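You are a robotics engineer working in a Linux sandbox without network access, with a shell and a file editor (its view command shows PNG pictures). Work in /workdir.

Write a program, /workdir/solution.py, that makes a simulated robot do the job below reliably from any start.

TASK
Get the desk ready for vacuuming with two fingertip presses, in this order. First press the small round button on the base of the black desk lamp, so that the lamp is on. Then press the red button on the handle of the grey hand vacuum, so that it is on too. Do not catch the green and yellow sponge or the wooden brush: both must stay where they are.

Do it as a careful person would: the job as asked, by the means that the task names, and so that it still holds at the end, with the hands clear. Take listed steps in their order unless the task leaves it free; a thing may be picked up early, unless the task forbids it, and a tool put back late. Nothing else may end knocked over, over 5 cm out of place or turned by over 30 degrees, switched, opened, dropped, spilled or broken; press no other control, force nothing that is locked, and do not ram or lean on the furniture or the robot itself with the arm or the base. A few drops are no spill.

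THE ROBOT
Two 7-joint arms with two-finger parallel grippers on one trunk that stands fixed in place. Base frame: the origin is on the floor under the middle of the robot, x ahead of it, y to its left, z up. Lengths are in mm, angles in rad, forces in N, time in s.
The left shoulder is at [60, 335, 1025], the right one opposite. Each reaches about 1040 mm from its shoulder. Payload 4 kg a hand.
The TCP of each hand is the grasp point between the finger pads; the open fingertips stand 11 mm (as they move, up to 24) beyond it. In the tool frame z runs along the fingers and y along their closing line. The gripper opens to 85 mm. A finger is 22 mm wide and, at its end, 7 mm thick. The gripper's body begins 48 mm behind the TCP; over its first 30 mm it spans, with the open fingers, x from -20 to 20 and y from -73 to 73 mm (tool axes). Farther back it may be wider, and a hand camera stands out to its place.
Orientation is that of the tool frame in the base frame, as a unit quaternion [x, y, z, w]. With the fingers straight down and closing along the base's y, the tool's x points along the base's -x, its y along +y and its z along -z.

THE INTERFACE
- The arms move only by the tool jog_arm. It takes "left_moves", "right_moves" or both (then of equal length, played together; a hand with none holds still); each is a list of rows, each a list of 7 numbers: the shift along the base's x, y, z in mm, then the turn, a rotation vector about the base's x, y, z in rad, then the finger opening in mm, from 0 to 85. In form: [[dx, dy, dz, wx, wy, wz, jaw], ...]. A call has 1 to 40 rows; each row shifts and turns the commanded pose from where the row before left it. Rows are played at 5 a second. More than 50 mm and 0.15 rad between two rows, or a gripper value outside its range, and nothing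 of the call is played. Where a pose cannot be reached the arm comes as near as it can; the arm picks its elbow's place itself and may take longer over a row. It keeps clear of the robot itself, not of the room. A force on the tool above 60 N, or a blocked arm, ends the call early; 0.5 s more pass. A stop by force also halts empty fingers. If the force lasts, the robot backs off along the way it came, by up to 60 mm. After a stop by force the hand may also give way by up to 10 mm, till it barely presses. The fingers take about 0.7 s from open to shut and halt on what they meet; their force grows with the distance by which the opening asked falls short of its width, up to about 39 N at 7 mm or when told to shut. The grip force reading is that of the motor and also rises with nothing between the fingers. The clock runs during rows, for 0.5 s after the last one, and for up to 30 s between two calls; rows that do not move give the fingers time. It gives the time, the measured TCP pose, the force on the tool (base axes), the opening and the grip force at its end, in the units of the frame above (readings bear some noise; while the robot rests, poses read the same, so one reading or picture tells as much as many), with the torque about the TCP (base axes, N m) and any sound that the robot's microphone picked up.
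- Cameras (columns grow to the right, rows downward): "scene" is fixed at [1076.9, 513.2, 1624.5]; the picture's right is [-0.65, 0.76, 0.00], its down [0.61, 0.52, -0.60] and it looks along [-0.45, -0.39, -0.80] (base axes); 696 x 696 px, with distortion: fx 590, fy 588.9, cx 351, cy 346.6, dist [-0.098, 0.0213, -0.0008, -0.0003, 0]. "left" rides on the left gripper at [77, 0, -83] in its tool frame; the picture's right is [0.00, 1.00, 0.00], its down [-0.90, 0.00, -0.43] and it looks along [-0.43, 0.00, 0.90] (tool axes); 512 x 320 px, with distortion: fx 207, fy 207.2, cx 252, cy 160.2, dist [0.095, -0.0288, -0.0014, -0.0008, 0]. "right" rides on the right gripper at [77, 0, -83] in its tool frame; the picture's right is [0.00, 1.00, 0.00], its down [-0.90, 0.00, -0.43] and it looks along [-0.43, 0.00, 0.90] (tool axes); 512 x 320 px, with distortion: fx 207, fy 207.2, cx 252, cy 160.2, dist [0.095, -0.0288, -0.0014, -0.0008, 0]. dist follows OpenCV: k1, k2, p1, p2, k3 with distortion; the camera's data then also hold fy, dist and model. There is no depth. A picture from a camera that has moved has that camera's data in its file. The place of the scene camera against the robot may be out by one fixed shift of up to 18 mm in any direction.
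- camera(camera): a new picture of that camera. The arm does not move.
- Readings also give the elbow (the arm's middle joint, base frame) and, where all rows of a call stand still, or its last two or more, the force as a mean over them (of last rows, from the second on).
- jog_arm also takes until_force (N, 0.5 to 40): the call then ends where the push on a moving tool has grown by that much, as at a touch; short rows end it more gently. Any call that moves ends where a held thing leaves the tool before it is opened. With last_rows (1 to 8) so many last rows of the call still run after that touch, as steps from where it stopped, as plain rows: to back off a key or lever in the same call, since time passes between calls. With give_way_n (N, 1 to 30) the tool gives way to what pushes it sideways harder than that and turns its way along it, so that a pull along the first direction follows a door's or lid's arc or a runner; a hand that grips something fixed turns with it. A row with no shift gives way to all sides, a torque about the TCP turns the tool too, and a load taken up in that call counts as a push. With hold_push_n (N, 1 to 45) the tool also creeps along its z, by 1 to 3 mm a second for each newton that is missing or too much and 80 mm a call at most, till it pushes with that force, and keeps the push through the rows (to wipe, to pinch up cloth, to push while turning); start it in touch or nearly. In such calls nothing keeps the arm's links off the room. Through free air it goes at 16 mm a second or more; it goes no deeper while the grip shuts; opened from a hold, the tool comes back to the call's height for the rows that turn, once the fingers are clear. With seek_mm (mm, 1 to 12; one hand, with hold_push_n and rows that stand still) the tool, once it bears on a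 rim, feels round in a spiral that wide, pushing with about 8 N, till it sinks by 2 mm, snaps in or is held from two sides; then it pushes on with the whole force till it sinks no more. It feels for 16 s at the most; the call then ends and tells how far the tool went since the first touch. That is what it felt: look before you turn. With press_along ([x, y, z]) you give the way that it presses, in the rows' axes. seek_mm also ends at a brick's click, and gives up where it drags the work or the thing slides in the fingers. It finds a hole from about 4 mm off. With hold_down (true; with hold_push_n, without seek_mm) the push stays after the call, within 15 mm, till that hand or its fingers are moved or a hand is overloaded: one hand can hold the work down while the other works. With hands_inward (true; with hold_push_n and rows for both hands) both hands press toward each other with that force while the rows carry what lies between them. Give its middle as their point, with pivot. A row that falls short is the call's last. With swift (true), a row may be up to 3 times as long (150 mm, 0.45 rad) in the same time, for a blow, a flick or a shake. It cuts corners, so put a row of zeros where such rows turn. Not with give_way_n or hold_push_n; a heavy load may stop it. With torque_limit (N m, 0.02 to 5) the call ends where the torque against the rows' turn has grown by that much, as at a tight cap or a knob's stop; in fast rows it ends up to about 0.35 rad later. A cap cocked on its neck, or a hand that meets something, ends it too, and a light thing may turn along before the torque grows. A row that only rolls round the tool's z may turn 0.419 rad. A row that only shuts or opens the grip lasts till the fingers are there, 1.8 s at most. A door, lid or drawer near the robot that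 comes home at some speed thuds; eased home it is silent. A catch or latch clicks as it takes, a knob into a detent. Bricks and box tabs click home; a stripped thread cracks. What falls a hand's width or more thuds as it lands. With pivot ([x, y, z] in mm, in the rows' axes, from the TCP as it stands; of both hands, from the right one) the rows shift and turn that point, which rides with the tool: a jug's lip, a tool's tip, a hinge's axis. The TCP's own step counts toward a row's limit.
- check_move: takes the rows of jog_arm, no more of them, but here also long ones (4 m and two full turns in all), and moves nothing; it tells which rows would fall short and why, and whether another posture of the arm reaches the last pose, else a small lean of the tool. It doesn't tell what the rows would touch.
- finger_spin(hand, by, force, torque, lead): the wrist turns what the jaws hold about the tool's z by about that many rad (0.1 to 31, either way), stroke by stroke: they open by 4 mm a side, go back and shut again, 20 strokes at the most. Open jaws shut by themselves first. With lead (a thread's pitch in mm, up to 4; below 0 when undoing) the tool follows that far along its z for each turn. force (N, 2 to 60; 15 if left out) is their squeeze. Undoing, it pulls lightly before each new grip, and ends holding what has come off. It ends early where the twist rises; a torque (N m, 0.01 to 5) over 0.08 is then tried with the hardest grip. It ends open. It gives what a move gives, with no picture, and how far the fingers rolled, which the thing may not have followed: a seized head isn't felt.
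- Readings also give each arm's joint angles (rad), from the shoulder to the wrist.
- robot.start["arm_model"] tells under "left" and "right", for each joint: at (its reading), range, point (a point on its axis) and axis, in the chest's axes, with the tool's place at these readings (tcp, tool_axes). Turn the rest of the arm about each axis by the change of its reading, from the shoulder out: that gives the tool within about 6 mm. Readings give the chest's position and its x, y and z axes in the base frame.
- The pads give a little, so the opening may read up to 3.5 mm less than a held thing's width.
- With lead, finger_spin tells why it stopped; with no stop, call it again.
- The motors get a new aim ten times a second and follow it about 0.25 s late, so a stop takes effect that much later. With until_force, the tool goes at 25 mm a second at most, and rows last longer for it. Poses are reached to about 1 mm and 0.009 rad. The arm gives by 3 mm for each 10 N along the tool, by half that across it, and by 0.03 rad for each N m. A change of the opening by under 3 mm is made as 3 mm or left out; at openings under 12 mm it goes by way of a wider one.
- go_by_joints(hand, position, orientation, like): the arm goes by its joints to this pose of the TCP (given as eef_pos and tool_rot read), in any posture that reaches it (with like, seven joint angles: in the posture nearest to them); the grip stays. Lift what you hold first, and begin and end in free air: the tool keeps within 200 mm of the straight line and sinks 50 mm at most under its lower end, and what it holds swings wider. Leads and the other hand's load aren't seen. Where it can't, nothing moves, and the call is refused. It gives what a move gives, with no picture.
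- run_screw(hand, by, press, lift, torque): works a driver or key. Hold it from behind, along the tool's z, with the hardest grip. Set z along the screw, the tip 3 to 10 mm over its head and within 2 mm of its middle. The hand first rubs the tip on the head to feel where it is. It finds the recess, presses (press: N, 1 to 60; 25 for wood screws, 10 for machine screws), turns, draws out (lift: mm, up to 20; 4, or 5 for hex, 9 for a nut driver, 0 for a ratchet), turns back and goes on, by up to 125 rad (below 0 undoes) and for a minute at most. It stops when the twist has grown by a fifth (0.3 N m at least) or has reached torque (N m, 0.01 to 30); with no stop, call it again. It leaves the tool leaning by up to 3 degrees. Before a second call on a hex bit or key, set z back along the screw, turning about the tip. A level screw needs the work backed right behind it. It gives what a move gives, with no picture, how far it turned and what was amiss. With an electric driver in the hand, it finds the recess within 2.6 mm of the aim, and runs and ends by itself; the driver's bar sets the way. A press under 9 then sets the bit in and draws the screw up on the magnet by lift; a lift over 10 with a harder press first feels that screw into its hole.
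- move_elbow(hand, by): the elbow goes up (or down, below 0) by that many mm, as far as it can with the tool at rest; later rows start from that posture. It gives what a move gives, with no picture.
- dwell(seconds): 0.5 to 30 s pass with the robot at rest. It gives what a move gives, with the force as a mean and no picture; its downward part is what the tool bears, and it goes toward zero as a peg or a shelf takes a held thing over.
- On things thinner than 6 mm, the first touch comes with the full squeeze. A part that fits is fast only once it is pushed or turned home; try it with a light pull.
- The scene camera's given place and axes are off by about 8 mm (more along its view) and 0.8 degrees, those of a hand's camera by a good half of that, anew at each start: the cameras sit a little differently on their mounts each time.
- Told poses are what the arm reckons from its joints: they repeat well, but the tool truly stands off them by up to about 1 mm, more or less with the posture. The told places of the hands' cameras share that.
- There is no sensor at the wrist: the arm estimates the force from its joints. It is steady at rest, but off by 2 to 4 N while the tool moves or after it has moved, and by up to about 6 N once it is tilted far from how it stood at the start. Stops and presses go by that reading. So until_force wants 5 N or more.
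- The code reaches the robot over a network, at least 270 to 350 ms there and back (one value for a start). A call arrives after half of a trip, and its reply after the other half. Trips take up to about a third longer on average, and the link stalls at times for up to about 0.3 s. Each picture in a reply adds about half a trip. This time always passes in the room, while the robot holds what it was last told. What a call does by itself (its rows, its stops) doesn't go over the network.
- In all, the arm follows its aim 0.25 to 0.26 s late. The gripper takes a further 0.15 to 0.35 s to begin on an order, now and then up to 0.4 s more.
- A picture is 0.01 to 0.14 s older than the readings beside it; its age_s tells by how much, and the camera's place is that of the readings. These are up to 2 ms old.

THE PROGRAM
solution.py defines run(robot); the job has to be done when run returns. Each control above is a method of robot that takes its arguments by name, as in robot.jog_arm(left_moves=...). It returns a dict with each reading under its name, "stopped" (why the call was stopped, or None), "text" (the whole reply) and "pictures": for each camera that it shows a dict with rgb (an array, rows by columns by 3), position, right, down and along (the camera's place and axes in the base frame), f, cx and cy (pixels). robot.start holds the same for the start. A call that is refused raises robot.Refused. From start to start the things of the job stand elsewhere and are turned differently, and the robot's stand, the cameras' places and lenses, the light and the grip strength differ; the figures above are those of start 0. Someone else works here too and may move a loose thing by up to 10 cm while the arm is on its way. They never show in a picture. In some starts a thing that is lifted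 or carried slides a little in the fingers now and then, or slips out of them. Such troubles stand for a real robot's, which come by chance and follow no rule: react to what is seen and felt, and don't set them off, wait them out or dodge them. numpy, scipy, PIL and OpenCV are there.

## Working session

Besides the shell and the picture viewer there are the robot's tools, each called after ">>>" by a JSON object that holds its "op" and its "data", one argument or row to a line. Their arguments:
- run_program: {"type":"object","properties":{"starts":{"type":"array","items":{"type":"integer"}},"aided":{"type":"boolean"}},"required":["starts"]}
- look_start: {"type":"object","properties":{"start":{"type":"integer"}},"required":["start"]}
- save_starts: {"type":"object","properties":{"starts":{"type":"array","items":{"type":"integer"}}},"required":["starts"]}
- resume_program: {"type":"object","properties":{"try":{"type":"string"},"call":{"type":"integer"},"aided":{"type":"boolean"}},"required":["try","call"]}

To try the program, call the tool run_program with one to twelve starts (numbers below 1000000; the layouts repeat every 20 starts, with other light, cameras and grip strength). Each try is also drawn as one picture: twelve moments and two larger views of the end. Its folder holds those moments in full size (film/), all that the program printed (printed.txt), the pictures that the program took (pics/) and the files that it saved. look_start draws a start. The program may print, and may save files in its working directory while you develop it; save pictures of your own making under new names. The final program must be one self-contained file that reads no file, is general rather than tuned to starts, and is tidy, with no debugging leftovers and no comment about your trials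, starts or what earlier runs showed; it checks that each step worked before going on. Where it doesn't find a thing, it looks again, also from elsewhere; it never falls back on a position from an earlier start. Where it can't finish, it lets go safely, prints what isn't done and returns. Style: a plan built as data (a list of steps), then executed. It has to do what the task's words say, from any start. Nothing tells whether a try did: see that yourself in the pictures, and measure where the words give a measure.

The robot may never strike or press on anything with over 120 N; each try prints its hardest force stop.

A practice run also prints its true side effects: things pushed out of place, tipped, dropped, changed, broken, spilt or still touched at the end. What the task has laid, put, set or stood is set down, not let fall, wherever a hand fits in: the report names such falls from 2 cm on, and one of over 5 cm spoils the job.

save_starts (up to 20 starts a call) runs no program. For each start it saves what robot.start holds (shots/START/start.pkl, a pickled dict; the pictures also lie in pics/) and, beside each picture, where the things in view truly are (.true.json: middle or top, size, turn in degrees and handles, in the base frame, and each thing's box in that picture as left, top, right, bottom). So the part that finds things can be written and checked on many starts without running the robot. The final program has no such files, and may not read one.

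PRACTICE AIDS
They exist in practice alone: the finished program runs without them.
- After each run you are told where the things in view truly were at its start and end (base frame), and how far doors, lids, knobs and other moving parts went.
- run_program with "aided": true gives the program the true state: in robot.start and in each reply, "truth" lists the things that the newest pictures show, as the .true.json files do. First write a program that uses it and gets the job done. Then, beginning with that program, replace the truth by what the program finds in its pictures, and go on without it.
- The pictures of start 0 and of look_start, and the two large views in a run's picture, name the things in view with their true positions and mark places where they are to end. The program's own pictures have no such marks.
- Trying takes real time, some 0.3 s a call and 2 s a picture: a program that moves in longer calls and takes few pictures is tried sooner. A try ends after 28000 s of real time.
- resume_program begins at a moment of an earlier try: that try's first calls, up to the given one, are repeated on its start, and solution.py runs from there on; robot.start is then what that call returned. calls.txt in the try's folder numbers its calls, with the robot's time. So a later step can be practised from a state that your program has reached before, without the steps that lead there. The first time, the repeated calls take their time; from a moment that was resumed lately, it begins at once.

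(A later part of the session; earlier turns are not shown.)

```bash
cd /workdir && cp dev/src.py solution.py && cat runs/013_start137/printed.txt | cut -c1-260
```

```text
lamp 0 z 801.1 f [ 0.5 -0.1  0.4] heard None  {'centre': [722.0, -209.0, 772.0], 'moves': 'slides', 'axis': [0.0, 0.0, -1.0], 'now': -0.0, 'shut_open': [0.0, 2.0]}
lamp 1 z 799.8 f [ 0.3 -0.1  0.7] heard None  {'centre': [722.0, -209.0, 772.0], 'moves': 'slides', 'axis': [0.0, 0.0, -1.0], 'now': -0.0, 'shut_open': [0.0, 2.0]}
lamp 2 z 799.9 f [0.3 0.  0.7] heard None  {'centre': [722.0, -209.0, 772.0], 'moves': 'slides', 'axis': [0.0, 0.0, -1.0], 'now': -0.0, 'shut_open': [0.0, 2.0]}
lamp 3 z 799.0 f [ 0.6 -0.5  0.7] heard None  {'centre': [722.0, -209.0, 772.0], 'moves': 'slides', 'axis': [0.0, 0.0, -1.0], 'now': -0.0, 'shut_open': [0.0, 2.0]}
lamp 4 z 799.1 f [ 0.6 -0.6  0.7] heard None  {'centre': [722.0, -209.0, 772.0], 'moves': 'slides', 'axis': [0.0, 0.0, -1.0], 'now': -0.0, 'shut_open': [0.0, 2.0]}
lamp 5 z 799.0 f [ 0.6 -0.5  0.8] heard None  {'centre': [722.0, -209.0, 772.0], 'moves': 'slides', 'axis': [0.0, 0.0, -1.0], 'now': -0.0, 'shut_open': [0.0, 2.0]}
lamp 6 z 798.1 f [ 0.8 -0.4  0.7] heard None  {'centre': [722.0, -209.0, 772.0], 'moves': 'slides', 'axis': [0.0, 0.0, -1.0], 'now': -0.0, 'shut_open': [0.0, 2.0]}
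lamp 7 z 798.2 f [ 0.8 -0.5  0.7] heard None warmth 0.105 heard2 None {'centre': [722.0, -209.0, 772.0], 'moves': 'slides', 'axis': [0.0, 0.0, -1.0], 'now': -0.0, 'shut_open': [0.0, 2.0]}
lamp 8 z 797.1 f [ 0.9 -0.1  0.5] heard None warmth 0.105 heard2 None {'centre': [722.0, -209.0, 772.0], 'moves': 'slides', 'axis': [0.0, 0.0, -1.0], 'now': -0.0, 'shut_open': [0.0, 2.0]}
lamp 9 z 797.2 f [ 0.9 -0.1  0.5] heard None warmth 0.103 heard2 None {'centre': [722.0, -209.0, 772.0], 'moves': 'slides', 'axis': [0.0, 0.0, -1.0], 'now': -0.0, 'shut_open': [0.0, 2.0]}
lamp 10 z 797.2 f [ 0.9 -0.2  0.6] heard None warmth 0.103 heard2 None {'centre': [722.0, -209.0, 772.0], 'moves': 'slides', 'axis': [0.0, 0.0, -1.0], 'now': -0.0, 'shut_open': [0.0, 2.0]}
lamp 11 z 796.0 f [ 1.1 -0.1  1.3] heard None warmth 0.106 heard2 None {'centre': [722.0, -209.0, 772.0], 'moves': 'slides', 'axis': [0.0, 0.0, -1.0], 'now': -0.0, 'shut_open': [0.0, 2.0]}
lamp 12 z 796.1 f [1.  0.  1.1] heard None warmth 0.106 heard2 None {'centre': [722.0, -209.0, 772.0], 'moves': 'slides', 'axis': [0.0, 0.0, -1.0], 'now': -0.0, 'shut_open': [0.0, 2.0]}
lamp 13 z 795.7 f [ 0.9 -0.1  2.1] heard None warmth 0.104 heard2 None {'centre': [722.0, -209.0, 771.0], 'moves': 'slides', 'axis': [0.0, 0.0, -1.0], 'now': 0.4, 'shut_open': [0.0, 2.0]}
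lamp 14 z 795.3 f [1.5 0.  2.2] heard None warmth 0.107 heard2 None {'centre': [722.0, -209.0, 771.0], 'moves': 'slides', 'axis': [0.0, 0.0, -1.0], 'now': 0.4, 'shut_open': [0.0, 2.0]}
lamp 15 z 794.9 f [1.  0.1 2.8] heard click warmth 0.241 heard2 None {'centre': [722.0, -209.0, 771.0], 'moves': 'slides', 'axis': [0.0, 0.0, -1.0], 'now': 0.9, 'shut_open': [0.0, 2.0]}
lamp 16 z 794.8 f [1.  0.2 2.8] heard None warmth 0.240 heard2 None {'centre': [722.0, -209.0, 771.0], 'moves': 'slides', 'axis': [0.0, 0.0, -1.0], 'now': 0.9, 'shut_open': [0.0, 2.0]}
lamp 17 z 794.5 f [0.9 0.2 3.1] heard None warmth 0.243 heard2 None {'centre': [722.0, -209.0, 771.0], 'moves': 'slides', 'axis': [0.0, 0.0, -1.0], 'now': 1.3, 'shut_open': [0.0, 2.0]}
lamp 18 z 794.1 f [0.9 0.3 3.5] heard None warmth 0.241 heard2 None {'centre': [722.0, -209.0, 770.0], 'moves': 'slides', 'axis': [0.0, 0.0, -1.0], 'now': 1.6, 'shut_open': [0.0, 2.0]}
lamp 19 z 794.0 f [1.  0.3 3.6] heard None warmth 0.241 heard2 None {'centre': [722.0, -209.0, 770.0], 'moves': 'slides', 'axis': [0.0, 0.0, -1.0], 'now': 1.9, 'shut_open': [0.0, 2.0]}
lamp 20 z 793.8 f [1.  0.4 3.9] heard None warmth 0.240 heard2 None {'centre': [722.0, -209.0, 770.0], 'moves': 'slides', 'axis': [0.0, 0.0, -1.0], 'now': 2.0, 'shut_open': [0.0, 2.0]}
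lamp 21 z 793.7 f [0.4 0.2 5.3] heard None warmth 0.238 heard2 None {'centre': [722.0, -209.0, 770.0], 'moves': 'slides', 'axis': [0.0, 0.0, -1.0], 'now': 2.0, 'shut_open': [0.0, 2.0]}
lamp 22 z 793.7 f [0.4 0.1 5.3] heard None warmth 0.240 heard2 None {'centre': [722.0, -209.0, 770.0], 'moves': 'slides', 'axis': [0.0, 0.0, -1.0], 'now': 2.0, 'shut_open': [0.0, 2.0]}
lamp 23 z 793.7 f [0.4 0.1 5.3] heard None warmth 0.240 heard2 None {'centre': [722.0, -209.0, 770.0], 'moves': 'slides', 'axis': [0.0, 0.0, -1.0], 'now': 2.0, 'shut_open': [0.0, 2.0]}
lamp 24 z 793.5 f [-0.1 -0.1  6.7] heard None warmth 0.239 heard2 None {'centre': [722.0, -209.0, 770.0], 'moves': 'slides', 'axis': [0.0, 0.0, -1.0], 'now': 2.0, 'shut_open': [0.0, 2.0]}
lamp 25 z 793.5 f [-0.2 -0.1  6.8] heard None warmth 0.239 heard2 None {'centre': [722.0, -209.0, 770.0], 'moves': 'slides', 'axis': [0.0, 0.0, -1.0], 'now': 2.0, 'shut_open': [0.0, 2.0]}
lamp 26 z 793.5 f [-0.1 -0.1  6.7] heard None warmth 0.241 heard2 None {'centre': [722.0, -209.0, 770.0], 'moves': 'slides', 'axis': [0.0, 0.0, -1.0], 'now': 2.0, 'shut_open': [0.0, 2.0]}
lamp 27 z 793.1 f [-0.8 -0.2  8.1] heard None warmth 0.239 heard2 None {'centre': [722.0, -209.0, 770.0], 'moves': 'slides', 'axis': [0.0, 0.0, -1.0], 'now': 2.0, 'shut_open': [0.0, 2.0]}
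lamp 28 z 793.1 f [-0.6 -0.3  8.1] heard None warmth 0.238 heard2 None {'centre': [722.0, -209.0, 770.0], 'moves': 'slides', 'axis': [0.0, 0.0, -1.0], 'now': 2.0, 'shut_open': [0.0, 2.0]}
lamp 29 z 793.1 f [-0.6 -0.2  8.1] heard None warmth 0.239 heard2 None {'centre': [722.0, -209.0, 770.0], 'moves': 'slides', 'axis': [0.0, 0.0, -1.0], 'now': 2.0, 'shut_open': [0.0, 2.0]}
lamp 30 z 793.0 f [-1.2 -0.4  9.5] heard None warmth 0.239 heard2 None {'centre': [722.0, -209.0, 770.0], 'moves': 'slides', 'axis': [0.0, 0.0, -1.0], 'now': 2.0, 'shut_open': [0.0, 2.0]}
lamp 31 z 792.9 f [-1.2 -0.4  9.6] heard None warmth 0.239 heard2 None {'centre': [722.0, -209.0, 770.0], 'moves': 'slides', 'axis': [0.0, 0.0, -1.0], 'now': 2.0, 'shut_open': [0.0, 2.0]}
lamp 32 z 792.9 f [-1.  -0.4  9.6] heard None warmth 0.239 heard2 None {'centre': [722.0, -209.0, 770.0], 'moves': 'slides', 'axis': [0.0, 0.0, -1.0], 'now': 2.0, 'shut_open': [0.0, 2.0]}
lamp 33 z 792.8 f [-1.6 -0.5 11. ] heard None warmth 0.237 heard2 None {'centre': [722.0, -209.0, 770.0], 'moves': 'slides', 'axis': [0.0, 0.0, -1.0], 'now': 2.0, 'shut_open': [0.0, 2.0]}
lamp 34 z 792.8 f [-1.6 -0.7 11.1] heard None warmth 0.237 heard2 None {'centre': [722.0, -209.0, 770.0], 'moves': 'slides', 'axis': [0.0, 0.0, -1.0], 'now': 2.0, 'shut_open': [0.0, 2.0]}
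lamp 35 z 792.8 f [-1.6 -0.6 11. ] heard None warmth 0.238 heard2 None {'centre': [722.0, -209.0, 770.0], 'moves': 'slides', 'axis': [0.0, 0.0, -1.0], 'now': 2.0, 'shut_open': [0.0, 2.0]}
lamp 36 z 792.6 f [-2.2 -0.7 12.5] heard None warmth 0.235 heard2 None {'centre': [722.0, -209.0, 770.0], 'moves': 'slides', 'axis': [0.0, 0.0, -1.0], 'now': 2.0, 'shut_open': [0.0, 2.0]}
lamp 37 z 792.6 f [-2.2 -0.7 12.5] heard None warmth 0.237 heard2 None {'centre': [722.0, -209.0, 770.0], 'moves': 'slides', 'axis': [0.0, 0.0, -1.0], 'now': 2.0, 'shut_open': [0.0, 2.0]}
lamp 38 z 792.6 f [-2.1 -0.7 12.4] heard None warmth 0.237 heard2 None {'centre': [723.0, -209.0, 770.0], 'moves': 'slides', 'axis': [0.0, 0.0, -1.0], 'now': 2.0, 'shut_open': [0.0, 2.0]}
lamp 39 z 792.6 f [-2.7 -1.  13.9] heard None warmth 0.240 heard2 None {'centre': [723.0, -209.0, 770.0], 'moves': 'slides', 'axis': [0.0, 0.0, -1.0], 'now': 2.0, 'shut_open': [0.0, 2.0]}
lamp lift heard None
vacuum 0 z 929.1 f [ 0.4 -0.3  0.6] heard None  {'centre': [570.0, 71.0, 902.0], 'moves': 'slides', 'axis': [0.0, -0.02, -1.0], 'now': -0.0, 'shut_open': [0.0, 2.0]}
vacuum 1 z 929.2 f [ 0.4 -0.3  0.6] heard None  {'centre': [570.0, 71.0, 902.0], 'moves': 'slides', 'axis': [0.0, -0.02, -1.0], 'now': -0.0, 'shut_open': [0.0, 2.0]}
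vacuum 2 z 928.2 f [ 1.  -0.9  1.2] heard None warmth 0.554 heard2 None {'centre': [570.0, 71.0, 902.0], 'moves': 'slides', 'axis': [0.0, -0.02, -1.0], 'now': -0.0, 'shut_open': [0.0, 2.0]}
vacuum 3 z 928.3 f [ 0.9 -0.9  1. ] heard None  {'centre': [570.0, 71.0, 902.0], 'moves': 'slides', 'axis': [0.0, -0.02, -1.0], 'now': -0.0, 'shut_open': [0.0, 2.0]}
vacuum 4 z 928.3 f [ 1.  -0.8  1. ] heard None  {'centre': [570.0, 71.0, 902.0], 'moves': 'slides', 'axis': [0.0, -0.02, -1.0], 'now': -0.0, 'shut_open': [0.0, 2.0]}
vacuum 5 z 927.8 f [ 1.1 -0.9  1.9] heard None warmth 0.553 heard2 None {'centre': [570.0, 71.0, 901.0], 'moves': 'slides', 'axis': [0.0, -0.02, -1.0], 'now': 0.5, 'shut_open': [0.0, 2.0]}
vacuum 6 z 927.4 f [ 1.4 -1.   2. ] heard None warmth 0.553 heard2 None {'centre': [570.0, 71.0, 901.0], 'moves': 'slides', 'axis': [0.0, -0.02, -1.0], 'now': 0.5, 'shut_open': [0.0, 2.0]}
vacuum 7 z 927.0 f [ 1.2 -1.   2.4] heard click warmth 0.553 heard2 None {'centre': [570.0, 71.0, 901.0], 'moves': 'slides', 'axis': [0.0, -0.02, -1.0], 'now': 1.0, 'shut_open': [0.0, 2.0]}
vacuum 8 z 927.0 f [ 1.1 -1.   2.7] heard None warmth 0.553 heard2 None {'centre': [570.0, 71.0, 901.0], 'moves': 'slides', 'axis': [0.0, -0.02, -1.0], 'now': 1.3, 'shut_open': [0.0, 2.0]}
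vacuum 9 z 926.7 f [ 1.1 -1.   2.9] heard None warmth 0.554 heard2 None {'centre': [570.0, 71.0, 900.0], 'moves': 'slides', 'axis': [0.0, -0.02, -1.0], 'now': 1.6, 'shut_open': [0.0, 2.0]}
vacuum 10 z 926.5 f [ 1.2 -0.9  3.1] heard None warmth 0.553 heard2 None {'centre': [570.0, 71.0, 900.0], 'moves': 'slides', 'axis': [0.0, -0.02, -1.0], 'now': 1.8, 'shut_open': [0.0, 2.0]}
vacuum 11 z 926.0 f [ 1.2 -0.9  3.2] heard None warmth 0.552 heard2 None {'centre': [570.0, 71.0, 900.0], 'moves': 'slides', 'axis': [0.0, -0.02, -1.0], 'now': 2.0, 'shut_open': [0.0, 2.0]}
vacuum 12 z 926.0 f [ 0.8 -0.6  5.1] heard None warmth 0.554 heard2 None {'centre': [570.0, 71.0, 900.0], 'moves': 'slides', 'axis': [0.0, -0.02, -1.0], 'now': 2.0, 'shut_open': [0.0, 2.0]}
vacuum 13 z 926.0 f [ 0.8 -0.5  5. ] heard None warmth 0.553 heard2 None {'centre': [570.0, 71.0, 900.0], 'moves': 'slides', 'axis': [0.0, -0.02, -1.0], 'now': 2.0, 'shut_open': [0.0, 2.0]}
vacuum 14 z 926.0 f [ 0.8 -0.6  5. ] heard None warmth 0.553 heard2 None {'centre': [570.0, 71.0, 900.0], 'moves': 'slides', 'axis': [0.0, -0.02, -1.0], 'now': 2.0, 'shut_open': [0.0, 2.0]}
vacuum 15 z 925.9 f [ 0.3 -0.3  6.6] heard None warmth 0.553 heard2 None {'centre': [570.0, 71.0, 900.0], 'moves': 'slides', 'axis': [0.0, -0.02, -1.0], 'now': 2.0, 'shut_open': [0.0, 2.0]}
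vacuum 16 z 925.9 f [ 0.4 -0.4  6.5] heard None warmth 0.553 heard2 None {'centre': [570.0, 71.0, 900.0], 'moves': 'slides', 'axis': [0.0, -0.02, -1.0], 'now': 2.0, 'shut_open': [0.0, 2.0]}
vacuum 17 z 925.9 f [ 0.4 -0.4  6.4] heard None warmth 0.554 heard2 None {'centre': [570.0, 71.0, 900.0], 'moves': 'slides', 'axis': [0.0, -0.02, -1.0], 'now': 2.0, 'shut_open': [0.0, 2.0]}
vacuum 18 z 925.9 f [ 0.1 -0.1  7.9] heard None warmth 0.553 heard2 None {'centre': [570.0, 71.0, 900.0], 'moves': 'slides', 'axis': [0.0, -0.02, -1.0], 'now': 2.0, 'shut_open': [0.0, 2.0]}
vacuum 19 z 925.9 f [ 0.  -0.2  7.9] heard None warmth 0.553 heard2 None {'centre': [570.0, 71.0, 900.0], 'moves': 'slides', 'axis': [0.0, -0.02, -1.0], 'now': 2.0, 'shut_open': [0.0, 2.0]}
vacuum 20 z 925.8 f [0.  0.  9.2] heard None warmth 0.553 heard2 None {'centre': [570.0, 70.0, 900.0], 'moves': 'slides', 'axis': [0.0, -0.01, -1.0], 'now': 2.0, 'shut_open': [0.0, 2.0]}
vacuum 21 z 925.8 f [ 0.  -0.2  9.3] heard None warmth 0.553 heard2 None {'centre': [570.0, 70.0, 900.0], 'moves': 'slides', 'axis': [0.0, -0.01, -1.0], 'now': 2.0, 'shut_open': [0.0, 2.0]}
vacuum 22 z 925.8 f [ 0.1 -0.2  9.3] heard None warmth 0.554 heard2 None {'centre': [570.0, 70.0, 900.0], 'moves': 'slides', 'axis': [0.0, -0.01, -1.0], 'now': 2.0, 'shut_open': [0.0, 2.0]}
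vacuum 23 z 925.8 f [ 0.1  0.  11.2] heard None warmth 0.554 heard2 None {'centre': [570.0, 70.0, 900.0], 'moves': 'slides', 'axis': [0.0, -0.01, -1.0], 'now': 2.0, 'shut_open': [0.0, 2.0]}
vacuum 24 z 925.8 f [ 0.2  0.1 11.3] heard None warmth 0.552 heard2 None {'centre': [570.0, 70.0, 900.0], 'moves': 'slides', 'axis': [0.0, -0.01, -1.0], 'now': 2.0, 'shut_open': [0.0, 2.0]}
vacuum 25 z 925.8 f [ 0.2  0.  11.3] heard None warmth 0.553 heard2 None {'centre': [570.0, 70.0, 900.0], 'moves': 'slides', 'axis': [0.0, -0.01, -1.0], 'now': 2.0, 'shut_open': [0.0, 2.0]}
vacuum 26 z 925.8 f [-0.3 -0.1 12.9] heard None warmth 0.553 heard2 None {'centre': [570.0, 70.0, 900.0], 'moves': 'slides', 'axis': [0.0, -0.01, -1.0], 'now': 2.0, 'shut_open': [0.0, 2.0]}
vacuum 27 z 925.8 f [-0.2 -0.2 12.9] heard None warmth 0.552 heard2 None {'centre': [570.0, 70.0, 900.0], 'moves': 'slides', 'axis': [0.0, -0.01, -1.0], 'now': 2.0, 'shut_open': [0.0, 2.0]}
vacuum 28 z 925.8 f [-0.2 -0.1 12.9] heard None warmth 0.553 heard2 None {'centre': [570.0, 69.0, 900.0], 'moves': 'slides', 'axis': [0.0, -0.01, -1.0], 'now': 2.0, 'shut_open': [0.0, 2.0]}
vacuum 29 z 925.7 f [ 0.1  0.  13.5] heard None warmth 0.553 heard2 None {'centre': [570.0, 69.0, 900.0], 'moves': 'slides', 'axis': [0.0, -0.01, -1.0], 'now': 2.0, 'shut_open': [0.0, 2.0]}
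vacuum 30 z 925.7 f [ 0.1  0.  13.5] heard None warmth 0.553 heard2 None {'centre': [570.0, 69.0, 900.0], 'moves': 'slides', 'axis': [0.0, -0.01, -1.0], 'now': 2.0, 'shut_open': [0.0, 2.0]}
vacuum 31 z 925.4 f [-1.6  0.  15.6] heard None warmth 0.553 heard2 None {'centre': [570.0, 69.0, 900.0], 'moves': 'slides', 'axis': [0.0, 0.0, -1.0], 'now': 2.0, 'shut_open': [0.0, 2.0]}
vacuum 32 z 925.3 f [-1.6  0.  15.5] heard None warmth 0.554 heard2 None {'centre': [570.0, 69.0, 900.0], 'moves': 'slides', 'axis': [0.0, 0.0, -1.0], 'now': 2.0, 'shut_open': [0.0, 2.0]}
vacuum 33 z 925.3 f [-1.5 -0.1 15.6] heard None warmth 0.553 heard2 None {'centre': [570.0, 69.0, 900.0], 'moves': 'slides', 'axis': [0.0, 0.0, -1.0], 'now': 2.0, 'shut_open': [0.0, 2.0]}
vacuum 34 z 925.3 f [-1.  -0.5 16.6] heard None warmth 0.553 heard2 None {'centre': [570.0, 69.0, 900.0], 'moves': 'slides', 'axis': [0.0, 0.0, -1.0], 'now': 2.0, 'shut_open': [0.0, 2.0]}
vacuum 35 z 925.3 f [-1.  -0.5 16.6] heard None warmth 0.553 heard2 None {'centre': [570.0, 69.0, 900.0], 'moves': 'slides', 'axis': [0.0, 0.0, -1.0], 'now': 2.0, 'shut_open': [0.0, 2.0]}
vacuum 36 z 925.3 f [-0.9 -0.6 16.5] heard None warmth 0.553 heard2 None {'centre': [570.0, 69.0, 900.0], 'moves': 'slides', 'axis': [0.0, 0.0, -1.0], 'now': 2.0, 'shut_open': [0.0, 2.0]}
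vacuum 37 z 925.2 f [-1.1 -0.9 17.5] heard None warmth 0.553 heard2 None {'centre': [570.0, 68.0, 900.0], 'moves': 'slides', 'axis': [0.0, 0.0, -1.0], 'now': 2.0, 'shut_open': [0.0, 2.0]}
vacuum lift heard None
The lamp and the vacuum are on, and the hands are clear.
```

>>> {"op": "run_program", "data": {
  "starts": [3000,4101,5202,6303,7404,8507,9608,10710,11813,12916,14017,15119]
}}

```text
start 3000: the program ran to its end; ended at 83 s after 49 calls; force stops 0; side effects: none; picture: runs/014_start3000/film.png
truly, at the start (base frame, mm): desk lamp switch middle [722.0, -109.0, 772.0], slid to -0.0 (shut 0.0, open 2.0); hand vacuum power button middle [570.0, 171.0, 902.0], slid to -0.0 (shut 0.0, open 2.0); sponge middle [729.0, 405.0, 766.0]; upholstery brush middle [895.0, 397.0, 770.0], turned 99.0 degrees
truly, at the end (base frame, mm): desk lamp switch middle [722.0, -109.0, 772.0], slid to -0.0 (shut 0.0, open 2.0); hand vacuum power button middle [570.0, 171.0, 902.0], slid to -0.0 (shut 0.0, open 2.0); sponge middle [729.0, 405.0, 766.0]; upholstery brush middle [895.0, 397.0, 770.0], turned 99.0 degrees; hand vacuum middle [570.0, 251.0, 826.0], turned -90.0 degrees
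truly, parts that move: desk lamp switch slides from 0 (shut) to 2 (open) mm: -0 at the start, -0 to 2 on the way, -0 at the end; hand vacuum power button slides from 0 (shut) to 2 (open) mm: -0 at the start, -0 to 1.8 on the way, -0 at the end
The lamp and the vacuum are on, and the hands are clear.

start 4101: the program ran to its end; ended at 82 s after 49 calls; force stops 0; side effects: none; picture: runs/014_start4101/film.png
truly, at the start (base frame, mm): desk lamp switch middle [722.0, -109.0, 772.0], slid to -0.0 (shut 0.0, open 2.0); hand vacuum power button middle [570.0, 171.0, 902.0], slid to -0.0 (shut 0.0, open 2.0); sponge middle [719.0, 453.0, 766.0]; upholstery brush middle [840.0, 338.0, 770.0], turned -1.0 degrees; hand vacuum middle [570.0, 251.0, 826.0], turned -90.0 degrees
truly, at the end (base frame, mm): desk lamp switch middle [722.0, -109.0, 772.0], slid to -0.0 (shut 0.0, open 2.0); hand vacuum power button middle [570.0, 171.0, 902.0], slid to -0.0 (shut 0.0, open 2.0); sponge middle [719.0, 453.0, 766.0]; upholstery brush middle [840.0, 338.0, 770.0], turned -1.0 degrees; hand vacuum middle [570.0, 251.0, 826.0], turned -90.0 degrees
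truly, parts that move: desk lamp switch slides from 0 (shut) to 2 (open) mm: -0 at the start, -0 to 2 on the way, -0 at the end; hand vacuum power button slides from 0 (shut) to 2 (open) mm: -0 at the start, -0 to 1.7 on the way, -0 at the end
The lamp and the vacuum are on, and the hands are clear.

start 5202: the program ran to its end; ended at 85 s after 49 calls; force stops 0; side effects: none; picture: runs/014_start5202/film.png
truly, at the start (base frame, mm): desk lamp switch middle [672.0, -159.0, 772.0], slid to -0.0 (shut 0.0, open 2.0); hand vacuum power button middle [520.0, 121.0, 902.0], slid to -0.0 (shut 0.0, open 2.0); sponge middle [642.0, 345.0, 766.0]; upholstery brush middle [810.0, 334.0, 770.0], turned -12.0 degrees; hand vacuum middle [520.0, 201.0, 826.0], turned -90.0 degrees; desk lamp middle [600.0, -113.0, 978.0], turned -90.0 degrees
truly, at the end (base frame, mm): desk lamp switch middle [672.0, -159.0, 772.0], slid to -0.0 (shut 0.0, open 2.0); hand vacuum power button middle [520.0, 121.0, 902.0], slid to -0.0 (shut 0.0, open 2.0); sponge middle [642.0, 345.0, 766.0]; upholstery brush middle [810.0, 334.0, 770.0], turned -12.0 degrees; hand vacuum middle [520.0, 201.0, 826.0], turned -90.0 degrees
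truly, parts that move: desk lamp switch slides from 0 (shut) to 2 (open) mm: -0 at the start, -0 to 2 on the way, -0 at the end; hand vacuum power button slides from 0 (shut) to 2 (open) mm: -0 at the start, -0 to 1.9 on the way, -0 at the end
The lamp and the vacuum are on, and the hands are clear.

start 6303: the program ran to its end; ended at 80 s after 49 calls; force stops 0; side effects: none; picture: runs/014_start6303/film.png
truly, at the start (base frame, mm): desk lamp switch middle [722.0, -209.0, 772.0], slid to -0.0 (shut 0.0, open 2.0); hand vacuum power button middle [570.0, 71.0, 902.0], slid to -0.0 (shut 0.0, open 2.0); sponge middle [726.0, 282.0, 766.0]; upholstery brush middle [885.0, 285.0, 770.0], turned 116.0 degrees; hand vacuum middle [570.0, 151.0, 826.0], turned -90.0 degrees; desk lamp middle [650.0, -163.0, 978.0], turned -90.0 degrees
truly, at the end (base frame, mm): desk lamp switch middle [722.0, -209.0, 772.0], slid to -0.0 (shut 0.0, open 2.0); hand vacuum power button middle [570.0, 71.0, 902.0], slid to -0.0 (shut 0.0, open 2.0); sponge middle [726.0, 282.0, 766.0]; upholstery brush middle [885.0, 285.0, 770.0], turned 116.0 degrees
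truly, parts that move: desk lamp switch slides from 0 (shut) to 2 (open) mm: -0 at the start, -0 to 2 on the way, -0 at the end; hand vacuum power button slides from 0 (shut) to 2 (open) mm: -0 at the start, -0 to 1.6 on the way, -0 at the end
The lamp and the vacuum are on, and the hands are clear.

start 7404: the program ran to its end; ended at 80 s after 49 calls; force stops 0; side effects: none; picture: runs/014_start7404/film.png
truly, at the start (base frame, mm): desk lamp switch middle [772.0, -159.0, 772.0], slid to -0.0 (shut 0.0, open 2.0); hand vacuum power button middle [620.0, 121.0, 902.0], slid to -0.0 (shut 0.0, open 2.0); sponge middle [758.0, 363.0, 766.0]; upholstery brush middle [923.0, 330.0, 770.0], turned -59.0 degrees; desk lamp middle [700.0, -113.0, 978.0], turned -90.0 degrees
truly, at the end (base frame, mm): desk lamp switch middle [772.0, -159.0, 772.0], slid to -0.0 (shut 0.0, open 2.0); hand vacuum power button middle [620.0, 121.0, 902.0], slid to -0.0 (shut 0.0, open 2.0); sponge middle [758.0, 363.0, 766.0]; upholstery brush middle [923.0, 330.0, 770.0], turned -59.0 degrees
truly, parts that move: desk lamp switch slides from 0 (shut) to 2 (open) mm: -0 at the start, -0 to 1.9 on the way, -0 at the end; hand vacuum power button slides from 0 (shut) to 2 (open) mm: -0 at the start, -0 to 1.9 on the way, -0 at the end; top drawer unit drawer slides from 0 (shut) to 455 (open) mm: 0 at the start, 0 to 0 on the way, 0 at the end
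The lamp and the vacuum are on, and the hands are clear.

start 8507: the program ran to its end; ended at 83 s after 49 calls; force stops 0; side effects: none; picture: runs/014_start8507/film.png
truly, at the start (base frame, mm): desk lamp switch middle [672.0, -159.0, 772.0], slid to -0.0 (shut 0.0, open 2.0); hand vacuum power button middle [520.0, 121.0, 902.0], slid to -0.0 (shut 0.0, open 2.0); sponge middle [647.0, 328.0, 766.0]; upholstery brush middle [811.0, 308.0, 770.0], turned 4.0 degrees; hand vacuum middle [520.0, 201.0, 826.0], turned -90.0 degrees; desk lamp middle [600.0, -112.0, 978.0], turned -90.0 degrees
truly, at the end (base frame, mm): desk lamp switch middle [672.0, -159.0, 772.0], slid to -0.0 (shut 0.0, open 2.0); hand vacuum power button middle [520.0, 121.0, 902.0], slid to -0.0 (shut 0.0, open 2.0); sponge middle [647.0, 328.0, 766.0]; upholstery brush middle [811.0, 308.0, 770.0], turned 4.0 degrees; hand vacuum middle [520.0, 201.0, 826.0], turned -90.0 degrees
truly, parts that move: desk lamp switch slides from 0 (shut) to 2 (open) mm: -0 at the start, -0 to 2 on the way, -0 at the end; hand vacuum power button slides from 0 (shut) to 2 (open) mm: -0 at the start, -0 to 1.7 on the way, -0 at the end
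The lamp and the vacuum are on, and the hands are clear.

start 9608: the program ran to its end; ended at 86 s after 49 calls; force stops 0; side effects: none; picture: runs/014_start9608/film.png
truly, at the start (base frame, mm): desk lamp switch middle [722.0, -159.0, 772.0], slid to -0.0 (shut 0.0, open 2.0); hand vacuum power button middle [570.0, 121.0, 902.0], slid to -0.0 (shut 0.0, open 2.0); sponge middle [720.0, 342.0, 766.0]; upholstery brush middle [850.0, 369.0, 770.0], turned 95.0 degrees; hand vacuum middle [570.0, 201.0, 826.0], turned -90.0 degrees; desk lamp middle [650.0, -113.0, 978.0], turned -90.0 degrees
truly, at the end (base frame, mm): desk lamp switch middle [722.0, -159.0, 772.0], slid to -0.0 (shut 0.0, open 2.0); hand vacuum power button middle [570.0, 121.0, 902.0], slid to -0.0 (shut 0.0, open 2.0); sponge middle [720.0, 342.0, 766.0]; upholstery brush middle [850.0, 369.0, 770.0], turned 95.0 degrees
truly, parts that move: desk lamp switch slides from 0 (shut) to 2 (open) mm: -0 at the start, -0 to 2 on the way, -0 at the end; hand vacuum power button slides from 0 (shut) to 2 (open) mm: -0 at the start, -0 to 1.8 on the way, -0 at the end
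The lamp and the vacuum are on, and the hands are clear.

start 10710: the program ran to its end; ended at 82 s after 49 calls; force stops 0; side effects: none; picture: runs/014_start10710/film.png
truly, at the start (base frame, mm): desk lamp switch middle [722.0, -209.0, 772.0], slid to -0.0 (shut 0.0, open 2.0); hand vacuum power button middle [570.0, 71.0, 902.0], slid to -0.0 (shut 0.0, open 2.0); sponge middle [701.0, 290.0, 766.0]; upholstery brush middle [858.0, 309.0, 770.0], turned -39.0 degrees; hand vacuum middle [570.0, 151.0, 826.0], turned -90.0 degrees; desk lamp middle [650.0, -163.0, 978.0], turned -90.0 degrees
truly, at the end (base frame, mm): desk lamp switch middle [722.0, -209.0, 772.0], slid to -0.0 (shut 0.0, open 2.0); hand vacuum power button middle [570.0, 71.0, 902.0], slid to -0.0 (shut 0.0, open 2.0); sponge middle [701.0, 290.0, 766.0]; upholstery brush middle [858.0, 309.0, 770.0], turned -39.0 degrees
truly, parts that move: desk lamp switch slides from 0 (shut) to 2 (open) mm: -0 at the start, -0 to 2 on the way, -0 at the end; hand vacuum power button slides from 0 (shut) to 2 (open) mm: -0 at the start, -0 to 1.8 on the way, -0 at the end
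The lamp and the vacuum are on, and the hands are clear.

start 11813: the program ran to its end; ended at 83 s after 49 calls; force stops 0; side effects: none; picture: runs/014_start11813/film.png
truly, at the start (base frame, mm): desk lamp switch middle [722.0, -159.0, 772.0], slid to -0.0 (shut 0.0, open 2.0); hand vacuum power button middle [570.0, 121.0, 902.0], slid to -0.0 (shut 0.0, open 2.0); sponge middle [711.0, 317.0, 766.0]; upholstery brush middle [866.0, 350.0, 770.0], turned -66.0 degrees; hand vacuum middle [570.0, 201.0, 826.0], turned -90.0 degrees; desk lamp middle [650.0, -113.0, 978.0], turned -90.0 degrees
truly, at the end (base frame, mm): desk lamp switch middle [722.0, -159.0, 772.0], slid to -0.0 (shut 0.0, open 2.0); hand vacuum power button middle [570.0, 121.0, 902.0], slid to -0.0 (shut 0.0, open 2.0); sponge middle [711.0, 317.0, 766.0]; upholstery brush middle [866.0, 350.0, 770.0], turned -66.0 degrees
truly, parts that move: desk lamp switch slides from 0 (shut) to 2 (open) mm: -0 at the start, -0 to 2 on the way, -0 at the end; hand vacuum power button slides from 0 (shut) to 2 (open) mm: -0 at the start, -0 to 1.7 on the way, -0 at the end
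The lamp and the vacuum are on, and the hands are clear.

start 12916: the program ran to its end; ended at 82 s after 49 calls; force stops 0; side effects: none; picture: runs/014_start12916/film.png
truly, at the start (base frame, mm): desk lamp switch middle [672.0, -209.0, 772.0], slid to -0.0 (shut 0.0, open 2.0); hand vacuum power button middle [520.0, 71.0, 902.0], slid to -0.0 (shut 0.0, open 2.0); sponge middle [650.0, 272.0, 766.0]; upholstery brush middle [780.0, 310.0, 770.0], turned -103.0 degrees; desk lamp middle [600.0, -163.0, 978.0], turned -90.0 degrees; hand vacuum middle [520.0, 151.0, 826.0], turned -90.0 degrees
truly, at the end (base frame, mm): desk lamp switch middle [672.0, -209.0, 772.0], slid to -0.0 (shut 0.0, open 2.0); hand vacuum power button middle [520.0, 71.0, 902.0], slid to -0.0 (shut 0.0, open 2.0); sponge middle [650.0, 272.0, 766.0]; upholstery brush middle [780.0, 310.0, 770.0], turned -103.0 degrees
truly, parts that move: desk lamp switch slides from 0 (shut) to 2 (open) mm: -0 at the start, -0 to 2 on the way, -0 at the end; hand vacuum power button slides from 0 (shut) to 2 (open) mm: -0 at the start, -0 to 1.8 on the way, -0 at the end
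The lamp and the vacuum are on, and the hands are clear.

start 14017: the program ran to its end; ended at 83 s after 49 calls; force stops 0; side effects: none; picture: runs/014_start14017/film.png
truly, at the start (base frame, mm): desk lamp switch middle [722.0, -209.0, 772.0], slid to -0.0 (shut 0.0, open 2.0); hand vacuum power button middle [570.0, 71.0, 902.0], slid to -0.0 (shut 0.0, open 2.0); sponge middle [696.0, 324.0, 766.0]; upholstery brush middle [835.0, 295.0, 770.0], turned -93.0 degrees; desk lamp middle [650.0, -163.0, 978.0], turned -90.0 degrees; hand vacuum middle [570.0, 151.0, 826.0], turned -90.0 degrees
truly, at the end (base frame, mm): desk lamp switch middle [722.0, -209.0, 772.0], slid to -0.0 (shut 0.0, open 2.0); hand vacuum power button middle [570.0, 71.0, 902.0], slid to -0.0 (shut 0.0, open 2.0); sponge middle [696.0, 324.0, 766.0]; upholstery brush middle [835.0, 295.0, 770.0], turned -93.0 degrees
truly, parts that move: desk lamp switch slides from 0 (shut) to 2 (open) mm: -0 at the start, -0 to 2 on the way, -0 at the end; hand vacuum power button slides from 0 (shut) to 2 (open) mm: -0 at the start, -0 to 1.7 on the way, -0 at the end
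The lamp and the vacuum are on, and the hands are clear.

start 15119: the program ran to its end; ended at 83 s after 49 calls; force stops 0; side effects: none; picture: runs/014_start15119/film.png
truly, at the start (base frame, mm): desk lamp switch middle [672.0, -159.0, 772.0], slid to -0.0 (shut 0.0, open 2.0); hand vacuum power button middle [520.0, 121.0, 902.0], slid to -0.0 (shut 0.0, open 2.0); sponge middle [653.0, 387.0, 766.0]; upholstery brush middle [771.0, 348.0, 770.0], turned -73.0 degrees; desk lamp middle [600.0, -113.0, 978.0], turned -90.0 degrees; hand vacuum middle [520.0, 201.0, 826.0], turned -90.0 degrees
truly, at the end (base frame, mm): desk lamp switch middle [672.0, -159.0, 772.0], slid to -0.0 (shut 0.0, open 2.0); hand vacuum power button middle [520.0, 121.0, 902.0], slid to -0.0 (shut 0.0, open 2.0); sponge middle [653.0, 387.0, 766.0]; upholstery brush middle [771.0, 348.0, 770.0], turned -73.0 degrees; hand vacuum middle [520.0, 201.0, 826.0], turned -90.0 degrees
truly, parts that move: desk lamp switch slides from 0 (shut) to 2 (open) mm: -0 at the start, -0 to 2 on the way, -0 at the end; hand vacuum power button slides from 0 (shut) to 2 (open) mm: -0 at the start, -0 to 1.9 on the way, -0 at the end
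The lamp and the vacuum are on, and the hands are clear.
```

```bash
cd /workdir && cmp dev/src.py solution.py && echo clean && python - <<'E'
import glob,os
from PIL import Image,ImageDraw
ds=sorted(glob.glob('runs/011_*')+glob.glob('runs/012_*')+glob.glob('runs/014_*'))
src=open('solution.py').read()
print(len(ds),all(open(d+'/solution.py').read()==src for d in ds),{open(d+'/printed.txt').read() for d in ds})
W=250
im=Image.new('RGB',(W*6,W*((len(ds)+5)//6)))
for i,d in enumerate(ds):
    f=sorted(glob.glob(d+'/film/*.png'))[-1]
    t=Image.open(f).convert('RGB').resize((W,W)); ImageDraw.Draw(t).text((4,4),d.split('_')[-1],fill='cyan')
    im.paste(t,(W*(i%6),W*(i//6)))
im.save('dev/ends.png')
E
```

```text
clean
36 True {'The lamp and the vacuum are on, and the hands are clear.\n'}
```

View /workdir/dev/ends.png

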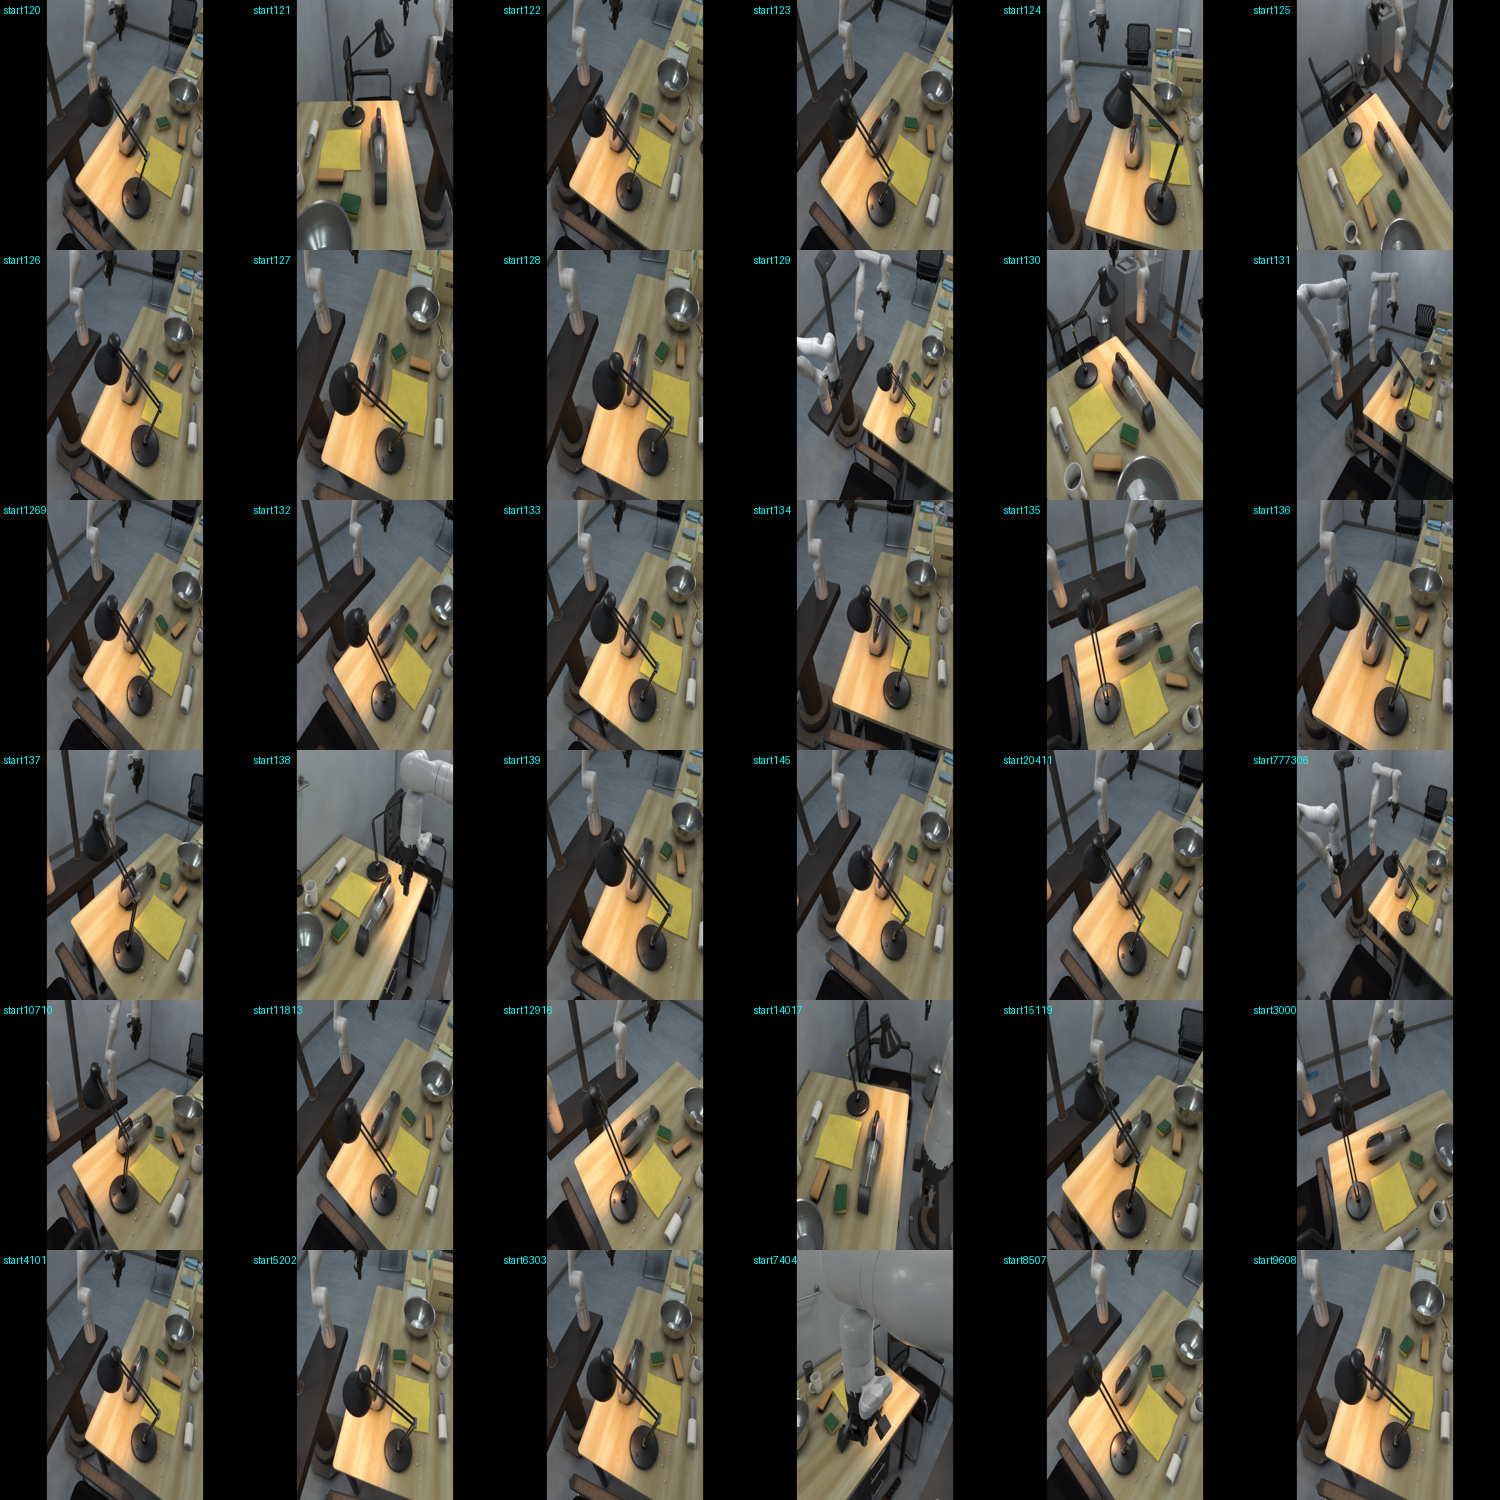

